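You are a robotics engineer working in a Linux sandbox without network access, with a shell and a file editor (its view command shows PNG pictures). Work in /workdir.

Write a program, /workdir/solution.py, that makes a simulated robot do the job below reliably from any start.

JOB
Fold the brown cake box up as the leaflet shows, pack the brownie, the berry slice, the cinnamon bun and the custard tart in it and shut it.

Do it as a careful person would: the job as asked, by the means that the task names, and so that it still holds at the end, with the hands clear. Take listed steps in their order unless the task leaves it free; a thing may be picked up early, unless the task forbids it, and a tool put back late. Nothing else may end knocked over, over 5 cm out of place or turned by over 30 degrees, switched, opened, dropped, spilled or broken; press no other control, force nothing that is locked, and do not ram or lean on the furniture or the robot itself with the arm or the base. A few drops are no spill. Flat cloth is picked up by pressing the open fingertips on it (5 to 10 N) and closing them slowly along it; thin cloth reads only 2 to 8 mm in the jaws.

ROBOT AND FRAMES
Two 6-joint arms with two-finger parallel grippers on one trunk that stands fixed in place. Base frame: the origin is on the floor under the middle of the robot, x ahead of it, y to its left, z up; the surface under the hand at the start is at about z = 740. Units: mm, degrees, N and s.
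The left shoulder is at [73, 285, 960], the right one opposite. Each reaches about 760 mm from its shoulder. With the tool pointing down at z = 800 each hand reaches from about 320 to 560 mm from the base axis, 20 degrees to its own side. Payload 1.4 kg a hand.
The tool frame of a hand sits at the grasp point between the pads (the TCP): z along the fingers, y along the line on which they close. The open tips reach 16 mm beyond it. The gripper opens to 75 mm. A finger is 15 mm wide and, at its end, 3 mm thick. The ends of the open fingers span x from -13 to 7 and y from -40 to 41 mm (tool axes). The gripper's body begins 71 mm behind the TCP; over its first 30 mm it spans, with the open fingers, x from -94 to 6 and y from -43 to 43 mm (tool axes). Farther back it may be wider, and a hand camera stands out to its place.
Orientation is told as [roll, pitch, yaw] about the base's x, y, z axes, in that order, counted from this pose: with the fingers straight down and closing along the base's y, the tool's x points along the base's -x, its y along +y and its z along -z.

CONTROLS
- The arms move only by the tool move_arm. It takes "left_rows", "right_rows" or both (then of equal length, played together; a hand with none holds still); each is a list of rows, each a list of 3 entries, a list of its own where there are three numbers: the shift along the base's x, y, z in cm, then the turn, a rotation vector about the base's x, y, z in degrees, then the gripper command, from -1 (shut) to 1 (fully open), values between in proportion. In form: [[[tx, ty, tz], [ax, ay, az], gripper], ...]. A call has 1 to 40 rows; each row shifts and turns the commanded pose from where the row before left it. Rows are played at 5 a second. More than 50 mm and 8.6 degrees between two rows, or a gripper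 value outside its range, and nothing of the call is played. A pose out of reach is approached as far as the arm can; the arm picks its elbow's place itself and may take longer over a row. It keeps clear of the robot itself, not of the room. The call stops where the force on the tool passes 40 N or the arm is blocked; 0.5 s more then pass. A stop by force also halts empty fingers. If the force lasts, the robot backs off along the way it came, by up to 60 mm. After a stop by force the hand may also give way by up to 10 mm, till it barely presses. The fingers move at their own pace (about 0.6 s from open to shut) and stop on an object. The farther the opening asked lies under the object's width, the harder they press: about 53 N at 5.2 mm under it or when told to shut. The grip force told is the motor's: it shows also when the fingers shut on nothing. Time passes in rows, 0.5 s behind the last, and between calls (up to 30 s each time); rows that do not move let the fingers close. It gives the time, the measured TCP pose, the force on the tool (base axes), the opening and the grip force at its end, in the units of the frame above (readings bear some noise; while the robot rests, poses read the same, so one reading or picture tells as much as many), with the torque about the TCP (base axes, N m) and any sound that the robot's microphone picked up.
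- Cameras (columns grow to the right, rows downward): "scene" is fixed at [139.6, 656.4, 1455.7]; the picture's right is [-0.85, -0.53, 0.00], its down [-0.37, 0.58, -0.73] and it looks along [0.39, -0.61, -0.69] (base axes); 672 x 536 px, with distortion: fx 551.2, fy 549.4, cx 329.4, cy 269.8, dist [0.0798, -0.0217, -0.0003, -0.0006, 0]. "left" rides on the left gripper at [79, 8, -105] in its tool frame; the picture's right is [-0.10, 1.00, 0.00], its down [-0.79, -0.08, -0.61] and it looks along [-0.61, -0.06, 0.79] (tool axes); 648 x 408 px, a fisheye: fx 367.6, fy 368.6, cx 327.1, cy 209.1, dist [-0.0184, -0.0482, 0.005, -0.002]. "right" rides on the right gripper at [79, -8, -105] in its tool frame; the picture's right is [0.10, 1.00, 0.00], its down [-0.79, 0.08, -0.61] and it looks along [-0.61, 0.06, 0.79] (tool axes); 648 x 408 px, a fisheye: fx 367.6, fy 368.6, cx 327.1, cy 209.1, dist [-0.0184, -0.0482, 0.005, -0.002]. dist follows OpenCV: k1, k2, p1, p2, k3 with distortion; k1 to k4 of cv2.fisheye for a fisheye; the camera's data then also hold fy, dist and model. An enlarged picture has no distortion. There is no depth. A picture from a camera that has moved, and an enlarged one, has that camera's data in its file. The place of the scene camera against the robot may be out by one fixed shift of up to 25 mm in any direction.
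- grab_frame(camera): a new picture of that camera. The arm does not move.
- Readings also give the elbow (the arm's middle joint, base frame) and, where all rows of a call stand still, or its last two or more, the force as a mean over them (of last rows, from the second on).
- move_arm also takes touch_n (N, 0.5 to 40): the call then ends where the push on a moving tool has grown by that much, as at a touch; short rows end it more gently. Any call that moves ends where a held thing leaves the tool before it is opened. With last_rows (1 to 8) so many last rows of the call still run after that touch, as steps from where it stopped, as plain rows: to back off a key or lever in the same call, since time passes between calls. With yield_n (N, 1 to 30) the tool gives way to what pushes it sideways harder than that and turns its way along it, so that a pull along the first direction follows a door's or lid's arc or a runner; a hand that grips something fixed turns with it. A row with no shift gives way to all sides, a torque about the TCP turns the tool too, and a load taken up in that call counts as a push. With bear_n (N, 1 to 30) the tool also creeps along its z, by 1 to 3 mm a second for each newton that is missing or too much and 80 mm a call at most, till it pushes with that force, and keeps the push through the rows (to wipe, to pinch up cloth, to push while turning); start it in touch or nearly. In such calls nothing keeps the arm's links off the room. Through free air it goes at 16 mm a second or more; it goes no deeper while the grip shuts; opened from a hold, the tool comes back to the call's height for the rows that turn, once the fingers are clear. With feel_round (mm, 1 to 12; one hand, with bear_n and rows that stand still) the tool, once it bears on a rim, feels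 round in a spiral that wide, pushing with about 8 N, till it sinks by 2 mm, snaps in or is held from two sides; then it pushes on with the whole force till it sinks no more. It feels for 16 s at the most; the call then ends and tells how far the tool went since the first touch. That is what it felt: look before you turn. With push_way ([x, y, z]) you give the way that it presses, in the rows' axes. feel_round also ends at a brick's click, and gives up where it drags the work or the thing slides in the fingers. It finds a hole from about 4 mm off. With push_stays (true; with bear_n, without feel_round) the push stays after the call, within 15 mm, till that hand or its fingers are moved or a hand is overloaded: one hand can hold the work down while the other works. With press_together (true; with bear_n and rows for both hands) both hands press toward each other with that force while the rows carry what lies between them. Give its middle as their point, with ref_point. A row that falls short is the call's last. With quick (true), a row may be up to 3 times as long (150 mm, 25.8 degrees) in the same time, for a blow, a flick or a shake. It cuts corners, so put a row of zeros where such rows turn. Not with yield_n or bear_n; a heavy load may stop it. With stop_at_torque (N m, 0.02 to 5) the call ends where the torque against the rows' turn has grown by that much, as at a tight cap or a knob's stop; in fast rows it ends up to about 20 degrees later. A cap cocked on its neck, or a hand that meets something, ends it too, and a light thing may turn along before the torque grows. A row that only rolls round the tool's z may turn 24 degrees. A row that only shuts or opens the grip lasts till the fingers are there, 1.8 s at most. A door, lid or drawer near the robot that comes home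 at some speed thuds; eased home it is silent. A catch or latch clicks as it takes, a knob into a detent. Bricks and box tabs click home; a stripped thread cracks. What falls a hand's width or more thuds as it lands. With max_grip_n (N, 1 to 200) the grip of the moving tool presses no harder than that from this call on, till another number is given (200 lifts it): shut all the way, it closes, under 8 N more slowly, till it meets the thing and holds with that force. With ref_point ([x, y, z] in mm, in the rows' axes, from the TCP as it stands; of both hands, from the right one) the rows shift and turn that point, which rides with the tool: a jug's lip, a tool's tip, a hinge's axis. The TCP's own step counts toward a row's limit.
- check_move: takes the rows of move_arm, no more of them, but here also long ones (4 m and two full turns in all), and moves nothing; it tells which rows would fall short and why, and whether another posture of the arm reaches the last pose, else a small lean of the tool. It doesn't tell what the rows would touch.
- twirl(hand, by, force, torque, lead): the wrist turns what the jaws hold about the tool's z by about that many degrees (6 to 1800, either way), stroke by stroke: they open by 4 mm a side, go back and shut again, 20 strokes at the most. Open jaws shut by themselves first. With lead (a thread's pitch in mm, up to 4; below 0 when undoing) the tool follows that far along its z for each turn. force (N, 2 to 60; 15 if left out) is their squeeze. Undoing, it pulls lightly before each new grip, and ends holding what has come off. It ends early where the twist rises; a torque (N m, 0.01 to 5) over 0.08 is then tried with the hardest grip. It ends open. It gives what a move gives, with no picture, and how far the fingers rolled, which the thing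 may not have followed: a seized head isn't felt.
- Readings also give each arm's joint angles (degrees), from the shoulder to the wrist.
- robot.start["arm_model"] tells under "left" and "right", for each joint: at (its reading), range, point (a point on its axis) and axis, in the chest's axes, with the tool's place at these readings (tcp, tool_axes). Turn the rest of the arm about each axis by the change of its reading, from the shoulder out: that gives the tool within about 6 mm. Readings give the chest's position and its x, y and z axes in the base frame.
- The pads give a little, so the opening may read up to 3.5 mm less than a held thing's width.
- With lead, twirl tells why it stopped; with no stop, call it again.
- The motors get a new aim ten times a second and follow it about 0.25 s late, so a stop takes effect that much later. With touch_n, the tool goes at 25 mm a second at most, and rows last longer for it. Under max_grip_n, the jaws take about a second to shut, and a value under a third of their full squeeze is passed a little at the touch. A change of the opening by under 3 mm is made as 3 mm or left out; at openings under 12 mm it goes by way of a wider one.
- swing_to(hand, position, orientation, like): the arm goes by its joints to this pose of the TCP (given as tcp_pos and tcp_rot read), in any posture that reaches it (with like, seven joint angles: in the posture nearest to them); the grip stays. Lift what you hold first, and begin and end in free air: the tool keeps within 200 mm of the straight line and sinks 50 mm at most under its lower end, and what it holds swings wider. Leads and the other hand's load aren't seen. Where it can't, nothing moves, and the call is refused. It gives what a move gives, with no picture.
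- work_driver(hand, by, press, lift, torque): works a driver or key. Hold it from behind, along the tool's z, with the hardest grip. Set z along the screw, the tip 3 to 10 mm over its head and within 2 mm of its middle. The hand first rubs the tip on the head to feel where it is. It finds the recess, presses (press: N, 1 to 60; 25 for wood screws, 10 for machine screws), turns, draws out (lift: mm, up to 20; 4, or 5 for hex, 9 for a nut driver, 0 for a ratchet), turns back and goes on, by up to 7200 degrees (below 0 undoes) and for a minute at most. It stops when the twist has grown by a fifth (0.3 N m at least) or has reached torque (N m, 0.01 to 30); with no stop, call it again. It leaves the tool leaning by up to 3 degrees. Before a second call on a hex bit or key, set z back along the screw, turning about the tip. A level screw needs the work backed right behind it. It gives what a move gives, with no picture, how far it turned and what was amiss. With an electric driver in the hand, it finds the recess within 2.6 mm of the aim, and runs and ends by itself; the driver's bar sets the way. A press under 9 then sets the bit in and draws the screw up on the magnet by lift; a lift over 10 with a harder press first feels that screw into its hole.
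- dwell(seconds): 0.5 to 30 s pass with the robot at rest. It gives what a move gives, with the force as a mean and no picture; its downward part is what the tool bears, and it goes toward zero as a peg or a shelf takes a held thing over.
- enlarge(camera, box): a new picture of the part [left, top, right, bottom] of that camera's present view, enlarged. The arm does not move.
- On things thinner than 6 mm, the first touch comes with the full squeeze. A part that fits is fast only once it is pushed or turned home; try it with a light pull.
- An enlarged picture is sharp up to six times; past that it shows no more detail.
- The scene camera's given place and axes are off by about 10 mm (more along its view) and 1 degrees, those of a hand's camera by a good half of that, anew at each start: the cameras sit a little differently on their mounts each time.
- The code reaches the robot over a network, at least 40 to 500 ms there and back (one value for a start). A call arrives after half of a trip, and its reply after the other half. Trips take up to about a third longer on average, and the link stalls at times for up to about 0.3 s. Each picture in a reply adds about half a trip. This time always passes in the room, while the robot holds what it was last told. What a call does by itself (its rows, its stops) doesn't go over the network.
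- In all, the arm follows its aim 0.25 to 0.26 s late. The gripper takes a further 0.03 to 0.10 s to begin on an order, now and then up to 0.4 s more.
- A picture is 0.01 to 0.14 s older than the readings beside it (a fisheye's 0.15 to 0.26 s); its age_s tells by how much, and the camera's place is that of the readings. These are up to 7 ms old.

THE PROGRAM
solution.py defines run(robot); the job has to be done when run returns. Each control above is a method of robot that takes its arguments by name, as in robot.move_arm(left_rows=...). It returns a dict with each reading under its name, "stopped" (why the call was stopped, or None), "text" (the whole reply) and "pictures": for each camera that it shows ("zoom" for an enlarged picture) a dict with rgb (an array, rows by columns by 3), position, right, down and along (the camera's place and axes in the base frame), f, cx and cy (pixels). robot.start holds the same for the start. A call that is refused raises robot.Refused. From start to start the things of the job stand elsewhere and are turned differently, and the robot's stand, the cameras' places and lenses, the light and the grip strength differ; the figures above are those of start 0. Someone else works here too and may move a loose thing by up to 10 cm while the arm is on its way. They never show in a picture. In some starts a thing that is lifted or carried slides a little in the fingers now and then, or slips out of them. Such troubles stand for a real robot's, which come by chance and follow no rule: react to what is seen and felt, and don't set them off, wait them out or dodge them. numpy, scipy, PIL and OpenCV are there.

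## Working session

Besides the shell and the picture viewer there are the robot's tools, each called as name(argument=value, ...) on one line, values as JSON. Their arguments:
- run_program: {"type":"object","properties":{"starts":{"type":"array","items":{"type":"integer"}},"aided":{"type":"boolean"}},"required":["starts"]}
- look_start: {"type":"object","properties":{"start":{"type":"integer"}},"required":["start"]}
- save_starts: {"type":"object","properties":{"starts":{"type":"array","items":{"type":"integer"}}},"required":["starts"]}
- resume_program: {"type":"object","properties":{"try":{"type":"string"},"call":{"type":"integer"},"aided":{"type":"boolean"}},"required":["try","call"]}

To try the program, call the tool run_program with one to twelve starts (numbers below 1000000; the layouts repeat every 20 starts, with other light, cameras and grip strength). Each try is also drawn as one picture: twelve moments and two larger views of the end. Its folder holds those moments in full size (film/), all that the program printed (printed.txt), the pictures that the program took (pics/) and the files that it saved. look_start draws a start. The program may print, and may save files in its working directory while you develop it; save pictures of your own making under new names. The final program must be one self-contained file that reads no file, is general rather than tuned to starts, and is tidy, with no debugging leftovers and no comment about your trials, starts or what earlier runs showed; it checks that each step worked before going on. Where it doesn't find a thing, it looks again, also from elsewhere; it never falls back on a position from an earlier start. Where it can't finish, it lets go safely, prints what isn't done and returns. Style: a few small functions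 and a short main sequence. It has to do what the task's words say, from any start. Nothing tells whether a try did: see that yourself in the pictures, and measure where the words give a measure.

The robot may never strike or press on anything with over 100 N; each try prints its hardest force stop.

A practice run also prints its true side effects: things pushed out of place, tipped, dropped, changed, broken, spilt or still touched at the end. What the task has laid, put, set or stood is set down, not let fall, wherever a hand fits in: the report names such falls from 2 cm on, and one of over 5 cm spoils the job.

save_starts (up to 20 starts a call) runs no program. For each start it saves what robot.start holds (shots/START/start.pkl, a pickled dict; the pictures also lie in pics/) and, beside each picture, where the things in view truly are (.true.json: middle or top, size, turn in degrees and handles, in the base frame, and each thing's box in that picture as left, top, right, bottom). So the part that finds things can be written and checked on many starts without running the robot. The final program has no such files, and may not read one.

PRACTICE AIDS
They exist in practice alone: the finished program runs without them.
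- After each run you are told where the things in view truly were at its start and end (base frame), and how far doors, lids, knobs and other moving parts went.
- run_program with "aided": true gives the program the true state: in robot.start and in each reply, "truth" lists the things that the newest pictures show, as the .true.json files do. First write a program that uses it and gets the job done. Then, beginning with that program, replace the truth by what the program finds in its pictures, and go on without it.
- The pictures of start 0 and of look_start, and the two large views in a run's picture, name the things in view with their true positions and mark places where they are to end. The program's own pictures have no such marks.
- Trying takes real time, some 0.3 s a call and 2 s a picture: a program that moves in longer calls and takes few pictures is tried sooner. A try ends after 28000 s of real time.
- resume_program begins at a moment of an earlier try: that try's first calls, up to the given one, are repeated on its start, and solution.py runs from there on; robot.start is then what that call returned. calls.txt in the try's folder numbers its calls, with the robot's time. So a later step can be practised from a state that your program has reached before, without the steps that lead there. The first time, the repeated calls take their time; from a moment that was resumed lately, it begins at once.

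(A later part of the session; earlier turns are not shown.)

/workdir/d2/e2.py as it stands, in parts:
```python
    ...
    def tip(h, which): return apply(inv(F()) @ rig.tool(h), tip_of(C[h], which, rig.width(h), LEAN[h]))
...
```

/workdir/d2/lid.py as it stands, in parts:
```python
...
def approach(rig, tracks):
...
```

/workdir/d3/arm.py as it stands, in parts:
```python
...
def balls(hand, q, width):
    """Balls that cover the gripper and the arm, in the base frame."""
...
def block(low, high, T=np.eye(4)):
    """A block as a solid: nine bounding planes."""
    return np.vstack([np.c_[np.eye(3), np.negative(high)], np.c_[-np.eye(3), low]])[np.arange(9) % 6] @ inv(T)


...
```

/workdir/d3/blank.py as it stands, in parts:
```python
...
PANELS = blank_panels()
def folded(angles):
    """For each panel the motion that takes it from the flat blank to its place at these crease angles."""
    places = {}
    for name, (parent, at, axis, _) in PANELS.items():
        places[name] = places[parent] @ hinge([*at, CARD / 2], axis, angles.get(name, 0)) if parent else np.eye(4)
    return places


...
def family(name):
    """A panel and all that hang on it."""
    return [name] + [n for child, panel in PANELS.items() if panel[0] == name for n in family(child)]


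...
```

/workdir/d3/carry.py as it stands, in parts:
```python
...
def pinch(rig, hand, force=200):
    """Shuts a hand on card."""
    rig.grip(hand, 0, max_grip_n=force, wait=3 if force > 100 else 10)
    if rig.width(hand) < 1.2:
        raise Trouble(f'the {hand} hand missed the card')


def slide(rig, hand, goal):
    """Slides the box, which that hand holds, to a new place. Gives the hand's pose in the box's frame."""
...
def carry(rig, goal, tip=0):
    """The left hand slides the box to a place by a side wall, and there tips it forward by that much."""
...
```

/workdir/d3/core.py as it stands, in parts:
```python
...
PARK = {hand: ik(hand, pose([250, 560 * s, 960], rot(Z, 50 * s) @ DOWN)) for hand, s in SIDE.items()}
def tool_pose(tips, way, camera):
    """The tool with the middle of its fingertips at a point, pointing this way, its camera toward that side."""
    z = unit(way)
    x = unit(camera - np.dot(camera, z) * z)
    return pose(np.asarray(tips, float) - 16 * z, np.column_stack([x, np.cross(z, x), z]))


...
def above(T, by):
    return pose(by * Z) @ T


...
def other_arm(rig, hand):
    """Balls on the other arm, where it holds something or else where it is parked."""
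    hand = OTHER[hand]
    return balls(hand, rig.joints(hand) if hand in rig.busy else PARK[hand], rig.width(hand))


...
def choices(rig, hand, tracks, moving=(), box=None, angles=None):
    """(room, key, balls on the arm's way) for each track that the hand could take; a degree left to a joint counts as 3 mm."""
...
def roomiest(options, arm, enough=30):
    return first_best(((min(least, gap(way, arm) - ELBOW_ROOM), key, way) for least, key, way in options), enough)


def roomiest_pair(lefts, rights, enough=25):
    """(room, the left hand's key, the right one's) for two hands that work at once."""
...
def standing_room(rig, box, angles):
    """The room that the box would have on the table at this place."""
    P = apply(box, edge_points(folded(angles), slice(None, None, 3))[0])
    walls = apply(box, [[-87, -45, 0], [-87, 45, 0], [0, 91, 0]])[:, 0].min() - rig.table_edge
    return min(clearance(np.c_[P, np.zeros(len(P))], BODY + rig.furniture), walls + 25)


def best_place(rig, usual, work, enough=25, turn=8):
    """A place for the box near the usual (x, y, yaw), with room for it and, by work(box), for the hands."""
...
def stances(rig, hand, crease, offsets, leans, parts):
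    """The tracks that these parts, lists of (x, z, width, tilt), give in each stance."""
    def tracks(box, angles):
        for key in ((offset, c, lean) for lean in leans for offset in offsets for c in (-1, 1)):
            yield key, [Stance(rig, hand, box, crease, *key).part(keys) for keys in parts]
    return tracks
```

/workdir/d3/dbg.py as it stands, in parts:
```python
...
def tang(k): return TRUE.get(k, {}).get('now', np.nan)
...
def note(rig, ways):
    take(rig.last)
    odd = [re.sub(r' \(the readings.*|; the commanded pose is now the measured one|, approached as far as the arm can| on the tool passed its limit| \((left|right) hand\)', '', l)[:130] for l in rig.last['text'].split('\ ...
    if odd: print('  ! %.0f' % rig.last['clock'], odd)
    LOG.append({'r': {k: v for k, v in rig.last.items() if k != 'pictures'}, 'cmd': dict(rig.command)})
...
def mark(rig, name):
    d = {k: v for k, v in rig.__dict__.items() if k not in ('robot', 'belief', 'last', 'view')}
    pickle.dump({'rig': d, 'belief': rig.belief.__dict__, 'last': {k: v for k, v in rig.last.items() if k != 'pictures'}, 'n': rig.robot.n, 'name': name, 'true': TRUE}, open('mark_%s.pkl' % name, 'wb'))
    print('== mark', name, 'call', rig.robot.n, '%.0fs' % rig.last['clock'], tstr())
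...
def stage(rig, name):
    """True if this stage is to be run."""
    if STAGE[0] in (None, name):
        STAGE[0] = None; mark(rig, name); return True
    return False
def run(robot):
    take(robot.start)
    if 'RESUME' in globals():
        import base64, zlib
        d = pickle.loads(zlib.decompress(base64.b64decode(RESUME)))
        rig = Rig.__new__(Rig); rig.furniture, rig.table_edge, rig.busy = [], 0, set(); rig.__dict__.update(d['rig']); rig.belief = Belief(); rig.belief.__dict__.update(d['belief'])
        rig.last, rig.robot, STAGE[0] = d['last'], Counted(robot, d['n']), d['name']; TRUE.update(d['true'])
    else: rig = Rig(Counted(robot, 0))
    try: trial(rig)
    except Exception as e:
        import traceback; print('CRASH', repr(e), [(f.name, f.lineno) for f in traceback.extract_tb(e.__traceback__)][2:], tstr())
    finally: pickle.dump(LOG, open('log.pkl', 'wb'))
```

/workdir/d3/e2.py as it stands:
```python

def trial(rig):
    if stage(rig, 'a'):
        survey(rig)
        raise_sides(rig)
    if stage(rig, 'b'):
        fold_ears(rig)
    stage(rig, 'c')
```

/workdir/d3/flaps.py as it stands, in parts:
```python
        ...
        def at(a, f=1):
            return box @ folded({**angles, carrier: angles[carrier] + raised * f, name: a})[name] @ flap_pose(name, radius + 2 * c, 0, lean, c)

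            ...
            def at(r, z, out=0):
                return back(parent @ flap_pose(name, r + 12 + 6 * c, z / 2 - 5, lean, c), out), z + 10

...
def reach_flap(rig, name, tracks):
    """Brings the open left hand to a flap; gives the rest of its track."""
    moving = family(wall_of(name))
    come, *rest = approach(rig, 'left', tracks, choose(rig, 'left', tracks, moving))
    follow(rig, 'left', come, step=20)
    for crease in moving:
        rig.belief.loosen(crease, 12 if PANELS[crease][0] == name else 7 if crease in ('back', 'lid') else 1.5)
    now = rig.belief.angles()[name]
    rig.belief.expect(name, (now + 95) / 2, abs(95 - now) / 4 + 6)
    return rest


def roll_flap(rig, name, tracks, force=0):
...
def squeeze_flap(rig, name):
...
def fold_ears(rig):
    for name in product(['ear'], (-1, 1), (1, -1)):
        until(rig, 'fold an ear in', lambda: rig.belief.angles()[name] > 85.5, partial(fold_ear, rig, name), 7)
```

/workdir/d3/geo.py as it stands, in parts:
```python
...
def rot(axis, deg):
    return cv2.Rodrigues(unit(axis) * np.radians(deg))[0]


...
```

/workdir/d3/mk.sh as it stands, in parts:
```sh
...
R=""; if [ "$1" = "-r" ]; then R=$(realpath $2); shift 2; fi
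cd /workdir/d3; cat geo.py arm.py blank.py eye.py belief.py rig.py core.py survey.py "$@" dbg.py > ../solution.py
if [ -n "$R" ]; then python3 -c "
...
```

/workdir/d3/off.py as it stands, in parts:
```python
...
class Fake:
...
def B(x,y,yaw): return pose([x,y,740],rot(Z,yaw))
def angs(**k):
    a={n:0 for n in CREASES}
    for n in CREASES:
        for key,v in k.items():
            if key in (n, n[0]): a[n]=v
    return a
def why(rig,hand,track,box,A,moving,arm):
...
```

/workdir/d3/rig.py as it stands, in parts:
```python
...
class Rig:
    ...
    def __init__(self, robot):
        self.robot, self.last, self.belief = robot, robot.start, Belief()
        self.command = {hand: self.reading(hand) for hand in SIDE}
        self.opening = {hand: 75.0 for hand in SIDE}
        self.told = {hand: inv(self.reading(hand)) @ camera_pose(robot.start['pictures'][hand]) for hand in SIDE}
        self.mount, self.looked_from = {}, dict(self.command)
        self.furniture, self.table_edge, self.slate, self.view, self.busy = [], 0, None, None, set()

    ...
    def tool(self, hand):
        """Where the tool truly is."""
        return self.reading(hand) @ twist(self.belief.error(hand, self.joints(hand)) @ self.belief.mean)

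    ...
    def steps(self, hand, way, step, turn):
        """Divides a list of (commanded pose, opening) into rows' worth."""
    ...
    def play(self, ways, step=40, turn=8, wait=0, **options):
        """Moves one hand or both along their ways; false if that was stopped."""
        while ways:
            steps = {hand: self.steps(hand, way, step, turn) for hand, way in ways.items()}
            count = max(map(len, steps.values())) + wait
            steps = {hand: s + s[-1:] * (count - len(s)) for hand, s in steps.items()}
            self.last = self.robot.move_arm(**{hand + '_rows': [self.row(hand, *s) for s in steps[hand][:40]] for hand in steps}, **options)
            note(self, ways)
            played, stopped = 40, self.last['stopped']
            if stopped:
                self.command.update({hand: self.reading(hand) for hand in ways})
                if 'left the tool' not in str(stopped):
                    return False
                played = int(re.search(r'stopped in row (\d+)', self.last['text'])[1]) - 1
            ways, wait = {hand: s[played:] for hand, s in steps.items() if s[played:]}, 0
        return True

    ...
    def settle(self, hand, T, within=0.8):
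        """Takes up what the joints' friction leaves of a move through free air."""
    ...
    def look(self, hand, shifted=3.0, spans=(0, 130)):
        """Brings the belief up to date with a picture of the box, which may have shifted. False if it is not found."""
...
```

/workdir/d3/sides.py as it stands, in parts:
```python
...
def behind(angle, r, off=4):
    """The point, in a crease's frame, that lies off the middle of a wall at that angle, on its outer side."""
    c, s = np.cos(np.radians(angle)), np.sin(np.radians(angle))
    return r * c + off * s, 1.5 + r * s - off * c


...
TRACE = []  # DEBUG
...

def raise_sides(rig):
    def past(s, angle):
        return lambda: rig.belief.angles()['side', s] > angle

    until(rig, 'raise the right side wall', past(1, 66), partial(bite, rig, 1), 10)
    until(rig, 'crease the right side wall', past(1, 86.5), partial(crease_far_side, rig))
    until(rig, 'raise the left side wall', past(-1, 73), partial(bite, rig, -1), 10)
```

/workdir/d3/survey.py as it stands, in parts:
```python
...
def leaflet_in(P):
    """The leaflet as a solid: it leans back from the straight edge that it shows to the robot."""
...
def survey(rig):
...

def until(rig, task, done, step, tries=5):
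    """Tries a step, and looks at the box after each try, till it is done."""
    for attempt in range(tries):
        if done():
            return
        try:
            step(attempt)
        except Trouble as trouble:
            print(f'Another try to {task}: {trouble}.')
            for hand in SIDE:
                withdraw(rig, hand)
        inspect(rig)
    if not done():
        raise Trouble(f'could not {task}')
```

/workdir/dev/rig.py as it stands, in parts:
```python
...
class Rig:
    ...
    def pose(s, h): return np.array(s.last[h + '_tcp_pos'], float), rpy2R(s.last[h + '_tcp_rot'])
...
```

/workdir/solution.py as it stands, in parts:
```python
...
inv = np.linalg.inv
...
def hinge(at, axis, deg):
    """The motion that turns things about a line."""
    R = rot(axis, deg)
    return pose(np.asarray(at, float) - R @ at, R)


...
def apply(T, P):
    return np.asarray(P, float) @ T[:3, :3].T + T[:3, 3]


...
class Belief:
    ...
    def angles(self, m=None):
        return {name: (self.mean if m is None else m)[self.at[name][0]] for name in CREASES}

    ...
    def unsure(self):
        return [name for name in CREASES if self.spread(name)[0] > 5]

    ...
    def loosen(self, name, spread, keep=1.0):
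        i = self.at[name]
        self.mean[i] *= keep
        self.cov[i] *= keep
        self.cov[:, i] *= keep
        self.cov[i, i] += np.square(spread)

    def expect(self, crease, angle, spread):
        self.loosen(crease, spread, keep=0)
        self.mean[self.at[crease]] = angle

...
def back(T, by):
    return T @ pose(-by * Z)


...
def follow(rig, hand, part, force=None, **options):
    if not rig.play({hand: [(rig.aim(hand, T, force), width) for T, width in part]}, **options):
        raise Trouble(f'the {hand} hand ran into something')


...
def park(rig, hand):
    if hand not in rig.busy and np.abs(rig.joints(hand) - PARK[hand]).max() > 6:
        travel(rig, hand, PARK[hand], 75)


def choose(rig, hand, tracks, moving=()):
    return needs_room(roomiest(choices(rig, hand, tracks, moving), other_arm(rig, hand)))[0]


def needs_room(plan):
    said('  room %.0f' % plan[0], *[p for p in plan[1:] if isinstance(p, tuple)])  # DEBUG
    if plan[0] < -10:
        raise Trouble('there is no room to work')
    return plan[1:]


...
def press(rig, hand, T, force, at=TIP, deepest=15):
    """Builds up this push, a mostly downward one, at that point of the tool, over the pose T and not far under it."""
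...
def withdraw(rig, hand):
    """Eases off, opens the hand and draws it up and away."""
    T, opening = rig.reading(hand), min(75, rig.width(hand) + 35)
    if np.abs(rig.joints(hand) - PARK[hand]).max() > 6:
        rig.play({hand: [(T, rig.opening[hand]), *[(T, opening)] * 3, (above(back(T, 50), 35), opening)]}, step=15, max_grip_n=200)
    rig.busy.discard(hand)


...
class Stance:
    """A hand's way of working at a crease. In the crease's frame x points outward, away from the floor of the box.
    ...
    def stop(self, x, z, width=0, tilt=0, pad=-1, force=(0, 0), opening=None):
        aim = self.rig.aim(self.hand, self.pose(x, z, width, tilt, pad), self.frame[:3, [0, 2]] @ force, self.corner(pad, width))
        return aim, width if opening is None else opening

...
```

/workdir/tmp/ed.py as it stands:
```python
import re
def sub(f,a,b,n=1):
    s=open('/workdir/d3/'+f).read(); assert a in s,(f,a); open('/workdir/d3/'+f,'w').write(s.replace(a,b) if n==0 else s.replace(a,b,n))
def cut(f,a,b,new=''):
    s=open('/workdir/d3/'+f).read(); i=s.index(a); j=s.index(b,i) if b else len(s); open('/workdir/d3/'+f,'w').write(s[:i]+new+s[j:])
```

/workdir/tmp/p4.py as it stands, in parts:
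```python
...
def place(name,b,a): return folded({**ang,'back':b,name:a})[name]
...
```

View /workdir/tmp/a.png

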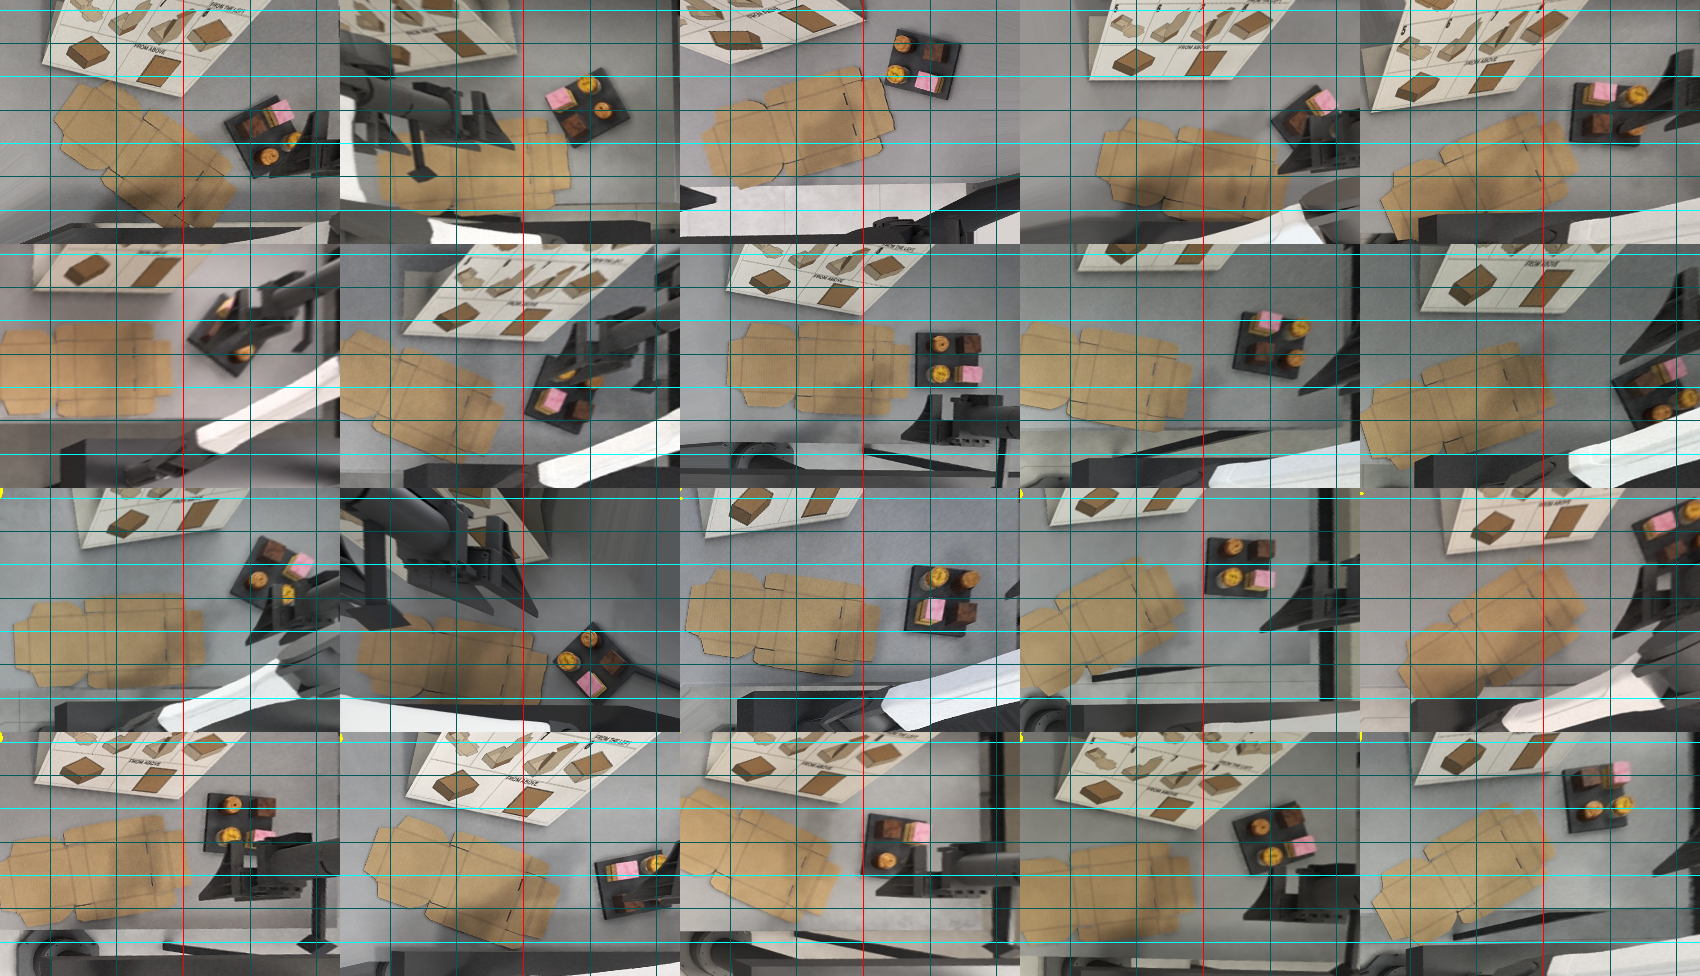

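```bash
cd /workdir; cat > tmp/lays.py <<'E'
LEAF={0:(42,64,182,96),1:(40,72,175,57),2:(50,64,186,19),3:(70,80,212,80),4:(11,111,153,91),5:(33,46,170,47),6:(63,89,208,96),7:(46,47,182,71),8:(58,26,197,25),9:(60,67,202,68),10:(82,60,218,42),11:(75,75,207,70),12:(26,49,166,32),13:(30,37,168,24),14:(87,66,225,54),15:(35,51,180,66),16:(65,63,208,93),17:(22,48,162,71),18:(35,67,178,97),19:(54,52,195,38)}
SLATE={0:(428,-240,-63),1:(512,-220,28),2:(638,-179,-12),3:(439,-311,-51),4:(459,-143,-6),5:(523,-130,-37),6:(413,-87,69),7:(489,-270,1),8:(527,-206,-10),9:(377,-296,-62),10:(563,-266,-25),11:(298,-213,135),12:(462,-183,83),13:(573,-135,176),14:(670,-370,20),15:(554,-164,0),16:(354,-290,11),17:(491,-104,-5),18:(512,-209,20),19:(632,-164,8)}
EDGE=[191,224,280,125,152,287,170,227,275,200,230,140,250,290,200,235,190,227,190,290]
def layout(i,angles=None,place=(395,190,0)):
    rig=Fake(); rig.table_edge=EDGE[i]; rig.slate=B(*SLATE[i]); rig.furniture=[block([-90,-98,0],[90,98,36],rig.slate)]
    c0,r0,c1,r1=LEAF[i]; P=np.linspace([860-3*(r0+10),640-3*(c0+30),744],[860-3*(r1+10),640-3*(c1+30),744],60)
    rig.furniture.append(leaflet_in(P)); rig.belief.mean[rig.belief.at['box']]=[*place[:2],740,0,0,place[2]]
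    for k,v in (angles or {}).items(): rig.belief.mean[rig.belief.at[k]]=v
    return rig
E
cat > d3/front.py <<'E'


# ---------------------------------------------------------------- the front wall

ROLL = [[(30, 135, 0, 0), (100, 110, 0, -20), (125, 70, 0, -40)],
        [(118, 10, 0, -50), (92, 9, 0, -50), (80, 30, 0, -50), (58, 60, 0, -40), (28, 80, 0, -30), (0, 86, 0, -20)],
        [(-18, 82, 14, -22), (-30, 68, 38, -22), (-36, 55, 42, -18), (-35, 41, 39, -8), (-28, 29, 31, 0), (-21, 21, 22, 0)],
        [(-28, 8, 30, 3), (-7, 8, 9, -4), (-25, 22, 45, 0), (-25, 110, 45, 0)]]


def roll_over_tracks(rig):
    return stances(rig, 'right', 'front', (15, 0), (15, 28), ROLL)


def hold_tracks(box, angles):
    """Holds the near side wall upright."""
    for lean, v, c in product((50, 35, 20), (0, 25), (-1, 1)):
        T = box @ folded({('side', -1): 93})['side', -1] @ tool_pose([-116, v, 1.5], rot(Z, -lean) @ X, c * Y)
        yield (lean, v, c), [[(above(T, 70), 62), (T, 62)], [(T, 0)]]


def front_plan(rig, box=None):
    return roomiest_pair(choices(rig, 'left', hold_tracks, family(('side', -1)), box), choices(rig, 'right', roll_over_tracks(rig), PANELS, box))
E
cat > tmp/p10.py <<'E'
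import os; os.environ['MODS']='geo arm blank eye belief rig core survey carry sides flaps front'
exec(open('d3/off.py').read()); exec(open('tmp/lays.py').read())
A=angs(side=88,ear=87,front=18); A['side',-1]=72
rig=layout(7,A); rig.furniture=[]
t0=time.time()
for yaw in (-40,-25,-10,5,20):
    print('yaw',yaw,' | '.join(' '.join('%3.0f'%max(-99,front_plan(rig,B(x,y,yaw))[0]) for y in (100,140,180,220,260)) for x in (300,340,380,420)))
print(time.time()-t0)
for p in ((380,180,0),(380,180,-25),(340,220,-10)):
    box=B(*p)
    for key,tr in roll_over_tracks(rig)(box,A):
        if key[0]==15 and key[1]==-1: print(p,key,why(rig,'right',tr,box,A,PANELS,balls('left',PARK['left'],0)))
    print(front_plan(rig,box))
E
python3 tmp/p10.py
```

```text
yaw -40 -99 -51 -50 -50 -50 | -48 -49 -49 -49 -99 | -23 -23 -23 -99 -99 |   7   7 -99 -99 -99
yaw -25 -99 -46 -32 -32 -99 | -29 -16   3 -29 -99 |  -4  -4  -4 -99 -99 |  10  10 -12 -99 -99
yaw -10 -19 -19 -19 -19 -99 |  10  10  10   7 -99 |  10  10  10 -10 -99 |  10  10  -6 -99 -99
yaw 5  -4  -4  -4  -4  -8 |   9  10  10   2 -99 |   9  10   9   2 -99 |  10   9   6 -99 -99
yaw 20 -12 -12 -12 -11 -13 |   9   9   9   9   3 |   9   9   9   9 -99 |   9   9   9 -99 -99
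8.110575199127197
(380, 180, 0) (15, -1, 15) elbow 12@3.3
(380, 180, 0) (15, -1, 28) 
(np.float64(10.402515968496715), (20, 25, -1), (15, -1, 15))
(380, 180, -25) (15, -1, 15) body -4@1.0
(380, 180, -25) (15, -1, 28) body -14@1.0
(np.float64(-4.373731613273549), (20, 25, -1), (15, -1, 15))
(340, 220, -10) (15, -1, 15) elbow 1@3.0 body 21@1.0
(340, 220, -10) (15, -1, 28) body 5@1.0
(np.float64(6.6784386591082665), (20, 25, -1), (0, -1, 15))
```

```bash
cd /workdir; cat > tmp/p10.py <<'E'
import os; os.environ['MODS']='geo arm blank eye belief rig core survey carry sides flaps front'
exec(open('d3/off.py').read()); exec(open('tmp/lays.py').read())
A=angs(side=88,ear=87,front=18); A['side',-1]=72
rig=layout(7,A); rig.furniture=[]
box=B(370,160,0)
R=list(choices(rig,'right',roll_over_tracks(rig),PANELS,box)); print([(round(r[0]),r[1]) for r in R])
for key,tr in hold_tracks(box,A): print(key,why(rig,'left',tr,box,A,family(('side',-1)),R[0][2]))
E
python3 tmp/p10.py
```

```text
[(35, (15, -1, 15)), (35, (0, -1, 15)), (34, (15, -1, 28)), (34, (0, -1, 28))]
(50, 0, -1) card -24@0.1 arm 12@0.0 table 23@0.1
(50, 0, 1) arm 7@0.1 card 9@0.1
(50, 25, -1) card -28@0.1 table 23@0.1
(50, 25, 1) card 9@0.1 arm 27@0.1
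(35, 0, -1) card -11@0.1 arm 12@0.0
(35, 0, 1) arm -12@0.1 card 13@0.1
(35, 25, -1) card -12@0.1 arm 29@0.0
(35, 25, 1) arm 5@0.1 card 13@0.1
(20, 0, -1) arm -11@0.1 card 12@0.1
(20, 0, 1) arm -32@0.1 card 12@0.1
(20, 25, -1) arm 10@0.1 card 12@0.1
(20, 25, 1) arm -14@0.1 card 12@0.1
```

```bash
cd /workdir; python3 - <<'E'
exec(open('tmp/ed.py').read())
cut('front.py','def hold_tracks','def front_plan','''def hold_tracks(box, angles):
    """Holds the near side wall upright."""
    for lean, v, c in product((50, 35), (25, 0), (1, -1)):
        flared, upright = (box @ folded({('side', -1): a})['side', -1] @ tool_pose([-116, v, 1.5], rot(Z, -lean) @ X, c * Y) for a in (82, 93))
        yield (lean, v, c), [[(above(flared, 70), 66), (flared, 66)], [(upright, 0)]]


''')
E
cat > tmp/p10.py <<'E'
import os; os.environ['MODS']='geo arm blank eye belief rig core survey carry sides flaps front'
exec(open('d3/off.py').read()); exec(open('tmp/lays.py').read())
A=angs(side=88,ear=87,front=18); A['side',-1]=72
for i in eval(sys.argv[1]):
    rig=layout(i,A,(395,230,0)); t0=time.time(); print(i,end='')
    box=best_place(rig,np.array((370,170,5)),lambda box: front_plan(rig,box)[0])
    A0={**A,'front':0}
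    print('     stand %.0f / flat %.0f'%(standing_room(rig,box,A),standing_room(rig,box,A0)),front_plan(rig,box)[1:],'tip %.0f'%roomiest(choices(rig,'left',partial(carry_tracks,box,44),PANELS,None,A0),other_arm(rig,'left'))[0],'%.0fs'%(time.time()-t0))
E
(python3 tmp/p10.py "range(10)" > tmp/o1 & python3 tmp/p10.py "range(10,20)" > tmp/o2; wait); cat tmp/o1 tmp/o2 | paste - - 
```

```text
0  place room 13 [350. 220.  13.]	     stand 37 / flat 37 ((50, 25, 1), (15, -1, 28)) tip 48 5s
1  place room 17 [350. 195.  -3.]	     stand 62 / flat 62 ((50, 25, 1), (0, -1, 15)) tip 34 4s
2  place room 24 [370. 170.   5.]	     stand 24 / flat 24 ((50, 25, 1), (15, -1, 15)) tip 35 0s
3  place room 23 [370. 170.  -3.]	     stand 76 / flat 76 ((50, 25, 1), (0, -1, 15)) tip 38 1s
4  place room 7 [330. 195.  -3.]	     stand 27 / flat 26 ((50, 25, 1), (15, -1, 28)) tip 9 3s
5  place room 12 [370. 120. -11.]	     stand 14 / flat 14 ((50, 25, 1), (0, -1, 15)) tip 8 3s
6  place room -5 [330. 220. -11.]	     stand -4 / flat -3 ((35, 25, 1), (15, -1, 15)) tip 30 6s
7  place room 23 [350. 195.   5.]	     stand 40 / flat 40 ((50, 25, 1), (0, -1, 15)) tip 53 1s
8  place room 26 [370. 145. -11.]	     stand 26 / flat 26 ((50, 25, 1), (15, -1, 15)) tip 36 2s
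9  place room 19 [370. 195.  -3.]	     stand 95 / flat 95 ((50, 25, 1), (0, -1, 15)) tip 52 2s
10  place room 26 [350. 170.   5.]	     stand 40 / flat 40 ((50, 25, 1), (15, -1, 15)) tip 40 0s
11  place room 19 [390. 195.  21.]	     stand 37 / flat 37 ((50, 25, 1), (15, -1, 28)) tip 35 4s
12  place room 9 [330. 145.  -3.]	     stand 16 / flat 16 ((50, 25, 1), (15, -1, 28)) tip 48 7s
13  place room 23 [390. 170.  -3.]	     stand 29 / flat 29 ((50, 25, 1), (0, -1, 15)) tip 34 0s
14  place room 29 [370. 170.   5.]	     stand 60 / flat 60 ((50, 25, 1), (15, -1, 15)) tip 35 0s
15  place room 23 [370. 170.  -3.]	     stand 39 / flat 34 ((50, 25, 1), (0, -1, 15)) tip 38 1s
16  place room 23 [350. 195.   5.]	     stand 40 / flat 40 ((50, 25, 1), (0, -1, 15)) tip 53 1s
17  place room 11 [350. 195. -11.]	     stand 13 / flat 13 ((35, 25, 1), (15, -1, 15)) tip 48 3s
18  place room 13 [370. 220.  13.]	     stand 37 / flat 37 ((50, 25, 1), (15, -1, 28)) tip 37 5s
19  place room 23 [390. 170.   5.]	     stand 34 / flat 34 ((50, 25, 1), (0, -1, 15)) tip 35 0s
```

```bash
cd /workdir
python3 - <<'E'
exec(open('tmp/ed.py').read())
sub('rig.py',"self.furniture, self.table_edge, self.slate, self.view, self.busy = [], 0, None, None, set()","self.furniture, self.table_edge, self.slate, self.view = [], 0, None, None\n        self.busy, self.clicks = set(), 0")
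sub('rig.py',"            note(self, ways)\n","            note(self, ways)  # DEBUG\n            self.clicks += self.last['text'].count('click')\n")
sub('dbg.py',"rig.furniture, rig.table_edge, rig.busy = [], 0, set()","rig.clicks = 0")
cut('front.py','ROLL = ','def hold_tracks','''ROLL = [[(30, 135, 0, 0), (100, 110, 0, -20), (125, 70, 0, -40)],
        [(118, 10, 0, -50), (92, 9, 0, -50), (80, 30, 0, -50), (58, 60, 0, -40), (28, 80, 0, -30), (0, 86, 0, -20)],
        [(-18, 82, 14, -22), (-30, 68, 38, -22), (-36, 55, 42, -18), (-35, 41, 39, -8), (-28, 29, 31, 0), (-21, 21, 22, 0)],
        [(-28, 8, 30, 3), (-7, 8, 9, -4), (-25, 110, 45, 0)]]
ROLL_PUSH = [(0, 0)] * 4 + [(-3, 0), (-4, 0), (-5, -2), (-5, -4), (-4, -5), (-2, -5), (0, -5), (0, -5)]


def roll_over_tracks(rig):
    return stances(rig, 'right', 'front', (15, 0), (15, 28), ROLL)


''')
open('d3/front.py','a').write('''

def sight(rig, hand, tracks, key):
    """Comes along the first part of a track, looking at each of its stops."""
    for i in range(1, len(approach(rig, hand, tracks, key)[0])):
        follow(rig, hand, [dict(tracks(rig.belief.box(), rig.belief.angles()))[key][0][i]], step=25)
        rig.look(hand, spans=(0,))


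def close_wall(hand):
    """The fingers reach down on both sides of the front wall and close its two layers."""
    hand.go(hand.stop(1.5, 20, 30, 3, 1), hand.stop(1.5, 8, 30, 3, 1, (0, -2)), step=4, turn=3)
    for width, tilt in ((24, 0), (20, -2), (16, -4), (12, -4), (8, -3), (0, 0)):
        hand.go(hand.stop(1.5, 8, max(width, 9), tilt, 1, opening=width), step=3, turn=3)
    for grip in (25, 12):
        hand.go(hand.stop(-3, hand.tip()[1] - 1, pad=0, force=(0, -grip / 2)), step=3, max_grip_n=grip, wait=3)
    print('  closed w%.1f' % hand.width(), *['%.0f' % tang(c) for c in ('front', 'rim', 'inner', ('side', 1))])  # DEBUG
    hand.go(hand.stop(-3, 22, 45, pad=0), hand.stop(-3, 110, 45, pad=0), step=15, max_grip_n=200)


def seat_tabs(rig, key):
    """Presses on the front wall's rim till both tabs have clicked home."""
    for offset in (key[0], 45, -20):
        if rig.clicks < 2:
            hand = Stance(rig, 'right', rig.belief.box(), 'front', offset, *key[1:])
            hand.go(hand.stop(-6, 85), step=15, wait=2)
            rig.settle('right', hand.pose(-6, 60))
            for push in (6, 12, 20, 26):
                if rig.clicks < 2:
                    hand.go(hand.stop(-6, min(hand.tip()[1], 56), force=(0, -push)), step=4)
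            hand.go(hand.stop(-6, 100))


def roll_front(rig):
    """With the left hand holding the box, the right one lifts the front wall and rolls the inner wall over the ears."""
    belief, (left, right) = rig.belief, needs_room(front_plan(rig))
    come, hold = approach(rig, 'left', hold_tracks, left)
    follow(rig, 'left', come, step=20)
    pinch(rig, 'left')
    rig.busy.add('left')
    follow(rig, 'left', hold, -5 * Z, turn=4)
    press(rig, 'left', hold[0][0], -16 * Z)
    belief.expect(('side', -1), 92, 2)
    sight(rig, 'right', roll_over_tracks(rig), right)
    hand, rig.clicks = Stance(rig, 'right', belief.box(), 'front', *right), 0
    for crease in ('front', 'rim', 'inner'):
        belief.expect(crease, 55, 18)
    for key, push in zip(ROLL[1] + ROLL[2], ROLL_PUSH):
        hand.go(hand.stop(*key, force=push), step=10 if key[0] >= 0 else 8, turn=4)
        TRACE.append('%.0f/%.0f/%.0f' % (tang('front'), tang('rim'), tang('inner')))  # DEBUG
    print(' ', *TRACE[-8:])  # DEBUG
    close_wall(hand)
    seat_tabs(rig, right)
    if rig.clicks:
        for crease, angle in (('front', 90), ('rim', 82), ('inner', 98), *[(c, 90) for s in (-1, 1) for c in (('side', s), ('ear', s, -1))]):
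            belief.expect(crease, angle, 6 if crease == 'front' else 2)
    withdraw(rig, 'left')


def fold_front(rig, attempt):
    """First tips the box over its front crease, so that the front wall stands off the table."""
    flat = rig.belief.angles()['front'] < 11
    if flat or front_plan(rig)[0] < 0 and attempt % 2:
        carry(rig, best_place(rig, (370, 170, 5), lambda box: front_plan(rig, box)[0]), min(44 + 4 * attempt, 52) * flat)
    else:
        roll_front(rig)


def raise_front(rig):
    until(rig, 'fold the front wall', lambda: rig.clicks > 1 and rig.belief.angles()['front'] > 83, partial(fold_front, rig), 7)
''')
open('d3/lid.py','w').write('''

# ---------------------------------------------------------------- the lid

LIFT_LID = [[(305, 80, 0, -35), (300, 9, 0, -35)], [(252, 9, 0, -35)],
            [(x, z, 0, -35) for x, z in ((236, 18), (222, 65), (191, 110), (150, 146), (108, 167), (65, 176), (15, 176), (-18, 171))],
            [(40, 175, 0, -35), (130, 170, 0, -35), (220, 130, 0, -40)]]
LIFT_BACK = [[(220, 90, 0, -45), (150, 30, 0, -50)], [(36, 24, 0, -50)],
             [(*behind(a, 38), 0, tilt) for a, tilt in ((45, -50), (60, -45), (75, -38), (90, -32), (113, -30))], [(60, 50, 0, -35), (120, 110, 0, -35)]]


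def grip_tracks(box, angles):
    """Takes the front wall from above."""
    for lean, u, c in product((30, 40), (0, -30), (-1, 1)):
        T = box @ tool_pose([u, -88, 22], rot(Y, -lean) @ -Z, c * X)
        yield (lean, u, c), [[(back(T, 75), 45), (T, 45)]]


def bear_down(rig):
    """The hand that holds the front wall presses the middle of the floor on the table."""
    T = rig.belief.box() @ rig.grasp
    at = apply(inv(rig.grasp), [0, -15, 0])
    rig.go('right', above(T, (rig.tool('right') - T)[2, 3]), force=-10 * Z, at=at, step=8)
    press(rig, 'right', T, -17 * Z, at)


def hold_box(rig, steps, usual):
    """The right hand holds the box by its front wall at a place where the left one has room for these steps."""
    if 'right' not in rig.busy:
        rig.grip_key = choose(rig, 'right', grip_tracks)
        follow(rig, 'right', approach(rig, 'right', grip_tracks, rig.grip_key)[0], step=20)
        pinch(rig, 'right')
    elif work_room(rig, steps, None) > 15:
        return
    rig.busy.add('right')
    park(rig, 'left')
    rig.grasp = slide(rig, 'right', best_place(rig, usual, partial(work_room, rig, steps)))
    bear_down(rig)


def work_room(rig, steps, box):
    held = list(choices(rig, 'right', lambda *state: [(rig.grip_key, dict(grip_tracks(*state))[rig.grip_key])], PANELS, box))
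    return min(min(held[0][0], roomiest(choices(rig, 'left', tracks, family('back'), box), held[0][2])[0]) for tracks in steps) if held else -np.inf


def lift(rig, crease, parts, attempt):
    """The right hand tips the lid off the table; the left fingertips go under it and sweep it up."""
    belief, tracks = rig.belief, stances(rig, 'left', 'back', (0, -30), (20, 35, 5, -10), parts)
    hold_box(rig, [tracks], (390, 130, 5))
    come, under, sweep, leave = approach(rig, 'left', tracks, choose(rig, 'left', tracks, family('back')))
    rig.grasp = inv(belief.box()) @ rig.tool('right')
    follow(rig, 'left', come, step=20)
    follow(rig, 'right', [(belief.box() @ hinge([0, -93, 0], X, a) @ rig.grasp, 0) for a in (0, 6, 12)], -4 * Z, turn=3)
    follow(rig, 'left', under, step=12)
    follow(rig, 'right', [(belief.box() @ rig.grasp, 0)], -8 * Z, turn=3)
    bear_down(rig)
    belief.expect(crease, 35 if crease == 'lid' else 20, 15)
    belief.loosen('lid' if crease == 'back' else 'back', 6)
    follow(rig, 'left', sweep, step=12)
    print('  lifted %.0f %.0f' % (tang('back'), tang('lid')))  # DEBUG
    follow(rig, 'left', leave, step=20)


def fold_wing(rig, name, attempt):
    roll, fork = partial(roll_tracks, name, (115,)), partial(fork_tracks, name)
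    flat = rig.belief.angles()[name] < 42
    hold_box(rig, [roll, fork] if flat else [fork], (390, 170, -12) if name[1] < 0 else (390, 130, 30))
    roll_flap(rig, name, roll) if flat else squeeze_flap(rig, name)


def tuck_tracks(box, angles):
    """Pinches the tuck, and lowers the lid as it turns the tuck about its crease."""
    for low, lean, c in product((38, 28), (40, 20), (-1, 1)):
        def at(a, f):
            lowered = {'back': angles['back'] * (1 - f) + 3 * f, 'lid': angles['lid'] * (1 - f) + low * f, 'tuck': a}
            return box @ folded({**angles, **lowered})['tuck'] @ tool_pose([0, 329, 1.5], rot(Z, lean) @ -Y, c * X)

        now = angles['tuck'] + 15
        yield (low, lean, c), ([(back(at(now, 0), 70), 70), (at(now, 0), 70)], [(at(a, f), 0) for a, f in zip(np.linspace(now, 118, 10), np.linspace(0, 1, 10))],
                               [(at(a, f), 0) for a, f in zip(np.linspace(118, 62, 7), np.linspace(1, 0.2, 7))], [(at(62, 0.2), 40), (back(at(62, 0.2), 70), 40)])


def fold_tuck(rig, attempt):
    hold_box(rig, [tuck_tracks], (400, 170, 0))
    roll_flap(rig, 'tuck', tuck_tracks)


def raise_lid(rig):
    until(rig, 'raise the lid', past(rig, 'lid', 35), partial(lift, rig, 'lid', LIFT_LID))
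    until(rig, 'raise the back wall', past(rig, 'back', 17), partial(lift, rig, 'back', LIFT_BACK))


def fold_lid_flaps(rig):
    for name in ('wing', -1), ('wing', 1):
        until(rig, 'fold a wing in', past(rig, name, 87), partial(fold_wing, rig, name), 7)
    until(rig, 'fold the tuck in', past(rig, 'tuck', 50), partial(fold_tuck, rig))
''')
cut('sides.py','def raise_sides',None,'''def raise_sides(rig):
    until(rig, 'raise the right side wall', past(rig, ('side', 1), 66), partial(bite, rig, 1), 12)
    until(rig, 'crease the right side wall', past(rig, ('side', 1), 86.5), partial(crease_far_side, rig))
    until(rig, 'raise the left side wall', past(rig, ('side', -1), 71), partial(bite, rig, -1), 12)
''')
sub('flaps.py',"lambda: rig.belief.angles()[name] > 85.5","past(rig, name, 85)")
sub('survey.py',"def until(",'''def past(rig, crease, angle):
    return lambda: rig.belief.angles()[crease] > angle and crease not in rig.belief.unsure()


def until(''')
sub('flaps.py',"""    rig.belief.expect(name, (now + 95) / 2, abs(95 - now) / 4 + 6)""","""    rig.belief.expect(name, (now + 95) / 2, abs(95 - now) / 4 + 6)""")
open('d3/e2.py','w').write('''

def trial(rig):
    if stage(rig, 'a'):
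        survey(rig)
        raise_sides(rig)
    if stage(rig, 'b'):
        fold_ears(rig)
    if stage(rig, 'c'):
        raise_front(rig)
    if stage(rig, 'd'):
        raise_lid(rig)
    if stage(rig, 'e'):
        fold_lid_flaps(rig)
    stage(rig, 'f')
''')
E
cat > d3/all.sh <<'E'
#!/bin/bash
# all.sh [mark.pkl]
cd /workdir; F="carry.py sides.py flaps.py front.py lid.py $(cd d3; ls cakes.py close.py 2>/dev/null) e2.py"
if [ -n "$1" ]; then d3/mk.sh -r $1 $F; else d3/mk.sh $F; fi; python3 -m pyflakes solution.py 2>/dev/null | grep -v "redefinition\|RESUME"
E
chmod +x d3/all.sh; d3/all.sh runs/073_start25/mark_c.pkl
cat > tmp/p10.py <<'E'
import os; os.environ['MODS']='geo arm blank eye belief rig core survey carry sides flaps front lid'
exec(open('d3/off.py').read()); exec(open('tmp/lays.py').read())
A=angs(side=90,ear=88,front=90,rim=82,inner=98)
for i in eval(sys.argv[1]):
    rig=layout(i,A,(360,180,0)); t0=time.time()
    r,rig.grip_key,_=roomiest(choices(rig,'right',grip_tracks),other_arm(rig,'right')); print('\n',i,'%.0f'%r,rig.grip_key,end='')
    def go(steps,usual,**k):
        for n,v in k.items(): rig.belief.mean[rig.belief.at[n]]=v
        import io,contextlib; s=io.StringIO()
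        with contextlib.redirect_stdout(s): box=best_place(rig,np.array(usual),partial(work_room,rig,steps))
        print(s.getvalue().replace('place room','').strip('\n').replace('.','').replace('  ',' '),end='')
    go([stances(rig,'left','back',(0,-30),(20,35,5,-10),LIFT_LID)],(390,130,5))
    go([stances(rig,'left','back',(0,-30),(20,35,5,-10),LIFT_BACK)],(390,130,5),lid=50)
    for s,u in ((-1,(390,170,-12)),(1,(390,130,30))): go([partial(roll_tracks,('wing',s),(115,)),partial(fork_tracks,('wing',s))],u,back=27)
    go([tuck_tracks],(400,170,0)); print(' %.0fs'%(time.time()-t0),end='')
E
(timeout 280 python3 tmp/p10.py "(0,4,5)" > tmp/o1 & timeout 280 python3 tmp/p10.py "(6,13,17)" > tmp/o2; wait); cat tmp/o1 tmp/o2
```

```text
 0 28 (30, 0, -1)  28 [390 130  5]  28 [390 130  5]  15 [370 195 -28]  9 [390 105 54]  28 [400 170  0] 64s
 4 28 (30, 0, -1)  28 [370 130  5]  28 [370 130  5]  15 [350 195 -12]  9 [390 105 54]  27 [380 170  0] 32s
 5 28 (30, 0, -1)  28 [390 130  5]  28 [390 130  5]  15 [390 195 -28]  9 [390 105 54]  28 [400 170  0] 55s
 6 18 (30, 0, -1)  23 [390 180  5]  23 [390 180  5]  15 [370 195 -28]  6 [350 155 14]  27 [400 195  0] 36s
 13 28 (30, 0, -1)  28 [390 130  5]  28 [390 130  5]  15 [390 195 -28]  9 [390 105 54]  28 [400 170  0] 49s
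 17 28 (30, 0, -1)  25 [370 130  5]  25 [370 130  5]  15 [370 195 -28]  6 [350 155 14]  28 [400 170  0] 65sresume at call 295
```

resume_program(try="runs/073_start25", call=295, aided=true)

```text
start 25: the program ran to its end; ended at 866 s after 66 calls; force stops 1, the hardest at 45 N; side effects: none; picture: runs/074_start25/film.png
truly, at the start (base frame, mm): brown cake box middle [423.0, 241.0, 741.0], turned 2.0 degrees; brownie middle [516.0, -66.0, 759.0], turned -34.0 degrees; brown cake box inside top [423.0, 242.0, 743.0], turned 2.0 degrees; berry slice middle [587.0, -119.0, 759.0], turned -40.0 degrees; cinnamon bun middle [459.0, -141.0, 761.0], turned -17.0 degrees; custard tart middle [531.0, -193.0, 759.0], turned -37.0 degrees; brown cake box left front ear middle [315.0, 120.0, 741.0], turned to -0.0 degrees (shut 90.0, open 0.0); brown cake box left side middle [311.0, 237.0, 741.0], turned to 0.0 degrees (shut 90.0, open 0.0); brown cake box front wall middle [426.0, 123.0, 741.0], turned to -0.0 degrees (shut 90.0, open 0.0); brown cake box wall top middle [427.0, 94.0, 741.0], turned to -0.0 degrees (shut 90.0, open 0.0); brown cake box inner wall middle [428.0, 66.0, 741.0], turned to 0.0 degrees (shut 90.0, open 0.0); brown cake box left back ear middle [308.0, 354.0, 741.0], turned to 0.0 degrees (shut 90.0, open 0.0); brown cake box right front ear middle [538.0, 126.0, 741.0], turned to -0.0 degrees (shut 90.0, open 0.0); brown cake box right side middle [535.0, 244.0, 741.0], turned to 0.0 degrees (shut 90.0, open 0.0); brown cake box back wall middle [420.0, 358.0, 741.0], turned to -0.0 degrees (shut 90.0, open 0.0); brown cake box right back ear middle [532.0, 360.0, 741.0], turned to 0.0 degrees (shut 90.0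, open 0.0)
truly, at the end (base frame, mm): brown cake box middle [378.0, 157.0, 741.0], turned -20.0 degrees; brownie middle [516.0, -66.0, 759.0], turned -34.0 degrees; brown cake box inside top [379.0, 159.0, 743.0], turned -20.0 degrees; berry slice middle [587.0, -119.0, 759.0], turned -40.0 degrees; cinnamon bun middle [459.0, -141.0, 761.0], turned -17.0 degrees; custard tart middle [531.0, -193.0, 759.0], turned -37.0 degrees; brown cake box right back ear middle [464.0, 222.0, 768.0], turned to 86.0 degrees (shut 90.0, open 0.0); brown cake box left back ear middle [346.0, 261.0, 773.0], turned to 92.4 degrees (shut 90.0, open 0.0); brown cake box back wall middle [418.0, 268.0, 741.0], turned to -0.0 degrees (shut 90.0, open 0.0); brown cake box right side middle [460.0, 128.0, 767.0], turned to 88.1 degrees (shut 90.0, open 0.0); brown cake box left side middle [291.0, 189.0, 766.0], turned to 75.3 degrees (shut 90.0, open 0.0); brown cake box inner wall middle [340.0, 50.0, 812.0], turned to 1.2 degrees (shut 90.0, open 0.0); brown cake box lid middle [455.0, 373.0, 741.0], turned to 0.0 degrees (shut 90.0, open 0.0); brown cake box right front ear middle [403.0, 53.0, 768.0], turned to 86.6 degrees (shut 90.0, open 0.0); brown cake box left front ear middle [287.0, 95.0, 774.0], turned to 87.1 degrees (shut 90.0, open 0.0); brown cake box wall top middle [337.0, 42.0, 785.0], turned to 54.0 degrees (shut 90.0, open 0.0)
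truly, parts that move: brown cake box left front ear turns from 90 (shut) to 0 (open) degrees: -0 at the start, -0.2 to 163.5 on the way, 87.1 at the end; brown cake box left side turns from 90 (shut) to 0 (open) degrees: 0 at the start, 0 to 134.2 on the way, 75.3 at the end; brown cake box front wall turns from 90 (shut) to 0 (open) degrees: -0 at the start, -0 to 90.5 on the way, 51.6 at the end; brown cake box wall top turns from 90 (shut) to 0 (open) degrees: -0 at the start, -0 to 92.7 on the way, 54 at the end; brown cake box inner wall turns from 90 (shut) to 0 (open) degrees: 0 at the start, 0 to 13.7 on the way, 1.2 at the end; brown cake box left back ear turns from 90 (shut) to 0 (open) degrees: 0 at the start, -0.2 to 166 on the way, 92.4 at the end; brown cake box right front ear turns from 90 (shut) to 0 (open) degrees: -0 at the start, -25 to 164.3 on the way, 86.6 at the end; brown cake box right side turns from 90 (shut) to 0 (open) degrees: 0 at the start, 0 to 149.1 on the way, 88.1 at the end
ar--=88/86 ear-+=92/92 side+=88/88 ear+-=87/86 ear++=85/86 
  room 8 (35, 25, 1) (15, -1, 15)
  69/7/5 90/7/5 90/24/13 90/51/14 90/61/13 90/72/13 90/83/11 90/88/9
  ! 794 ['stopped in row 7: the force at 45 N']
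Another try to fold the front wall: the right hand ran into something.
     front=28/52 rim=27/54 inner=52/1 side-=90/75 
  v042 left 57/138 B[377 156 738.9 -19.8 front=26 rim=27 inner=53 side-=90 ear--=88 ear-+=92 side+=88 ear+-=86 ear++=85] T[378 157 741 -20.0 side-=75 front=52 rim=54]
  v043 left 27/135 B[359 126 739.2 -16.1 front=31] T[378 157 741 -20.0 ]
Another try to fold the front wall: the left hand does not see the box.
  ! 820 ['left hand out of reach: row 9 (row 9: joint 6 at its end (1 is at the shoulder); short by 14.0 mm and 0.0 degrees)']
     front=32/52 rim=26/54 inner=50/1 side-=90/75 
  v048 left 50/135 B[378 157 738.9 -19.9 ] T[378 157 741 -20.0 ]
  v049 left 25/133 B[362 136 739.1 -16.2 front=35 rim=25 inner=49] T[378 157 741 -20.0 ]
Another try to fold the front wall: the left hand does not see the box.
  ! 830 ['left hand out of reach: row 9 (row 9: joint 6 at its end (1 is at the shoulder); short by 14.0 mm and 0.0 degrees)']
     front=35/52 rim=25/54 inner=49/1 side-=89/75 
  v054 left 40/107 B[373 166 739.3 -18.5 side-=87] T[378 157 741 -20.0 ]
  v055 left 31/128 B[365 141 739.2 -16.4 front=38] T[378 157 741 -20.0 ]
Another try to fold the front wall: the left hand does not see the box.
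  ! 841 ['left hand out of reach: row 8 (row 8: joint 6 at its end (1 is at the shoulder); short by 7.0 mm and 0.0 degrees)']
     front=37/52 rim=25/54 inner=48/1 side-=88/75 
  v060 left 43/119 B[377 157 738.9 -19.6 ] T[378 157 741 -20.0 ]
  v061 left 29/128 B[365 142 739.1 -16.5 inner=47] T[378 157 741 -20.0 ]
Another try to fold the front wall: the left hand does not see the box.
  ! 852 ['left hand out of reach: row 9 (row 9: joint 6 at its end (1 is at the shoulder); short by 15.0 mm and 0.0 degrees)']
     front=38/52 rim=24/54 inner=48/1 side-=88/75 
  v066 left 47/110 B[370 162 739.5 -19.7 ] T[378 157 741 -20.0 ]
  v067 left 25/127 B[366 146 739.1 -16.6 ] T[378 157 741 -20.0 ]
Another try to fold the front wall: the left hand does not see the box.
  ! 862 ['left hand out of reach: row 8 (row 8: joint 6 at its end (1 is at the shoulder); short by 14.0 mm and 0.0 degrees)']
     front=39/52 rim=24/54 inner=47/1 side-=87/75 
CRASH Trouble('could not fold the front wall') [('raise_front', 1391), ('until', 1041)] T[378 157 741 -20.0 ]
```

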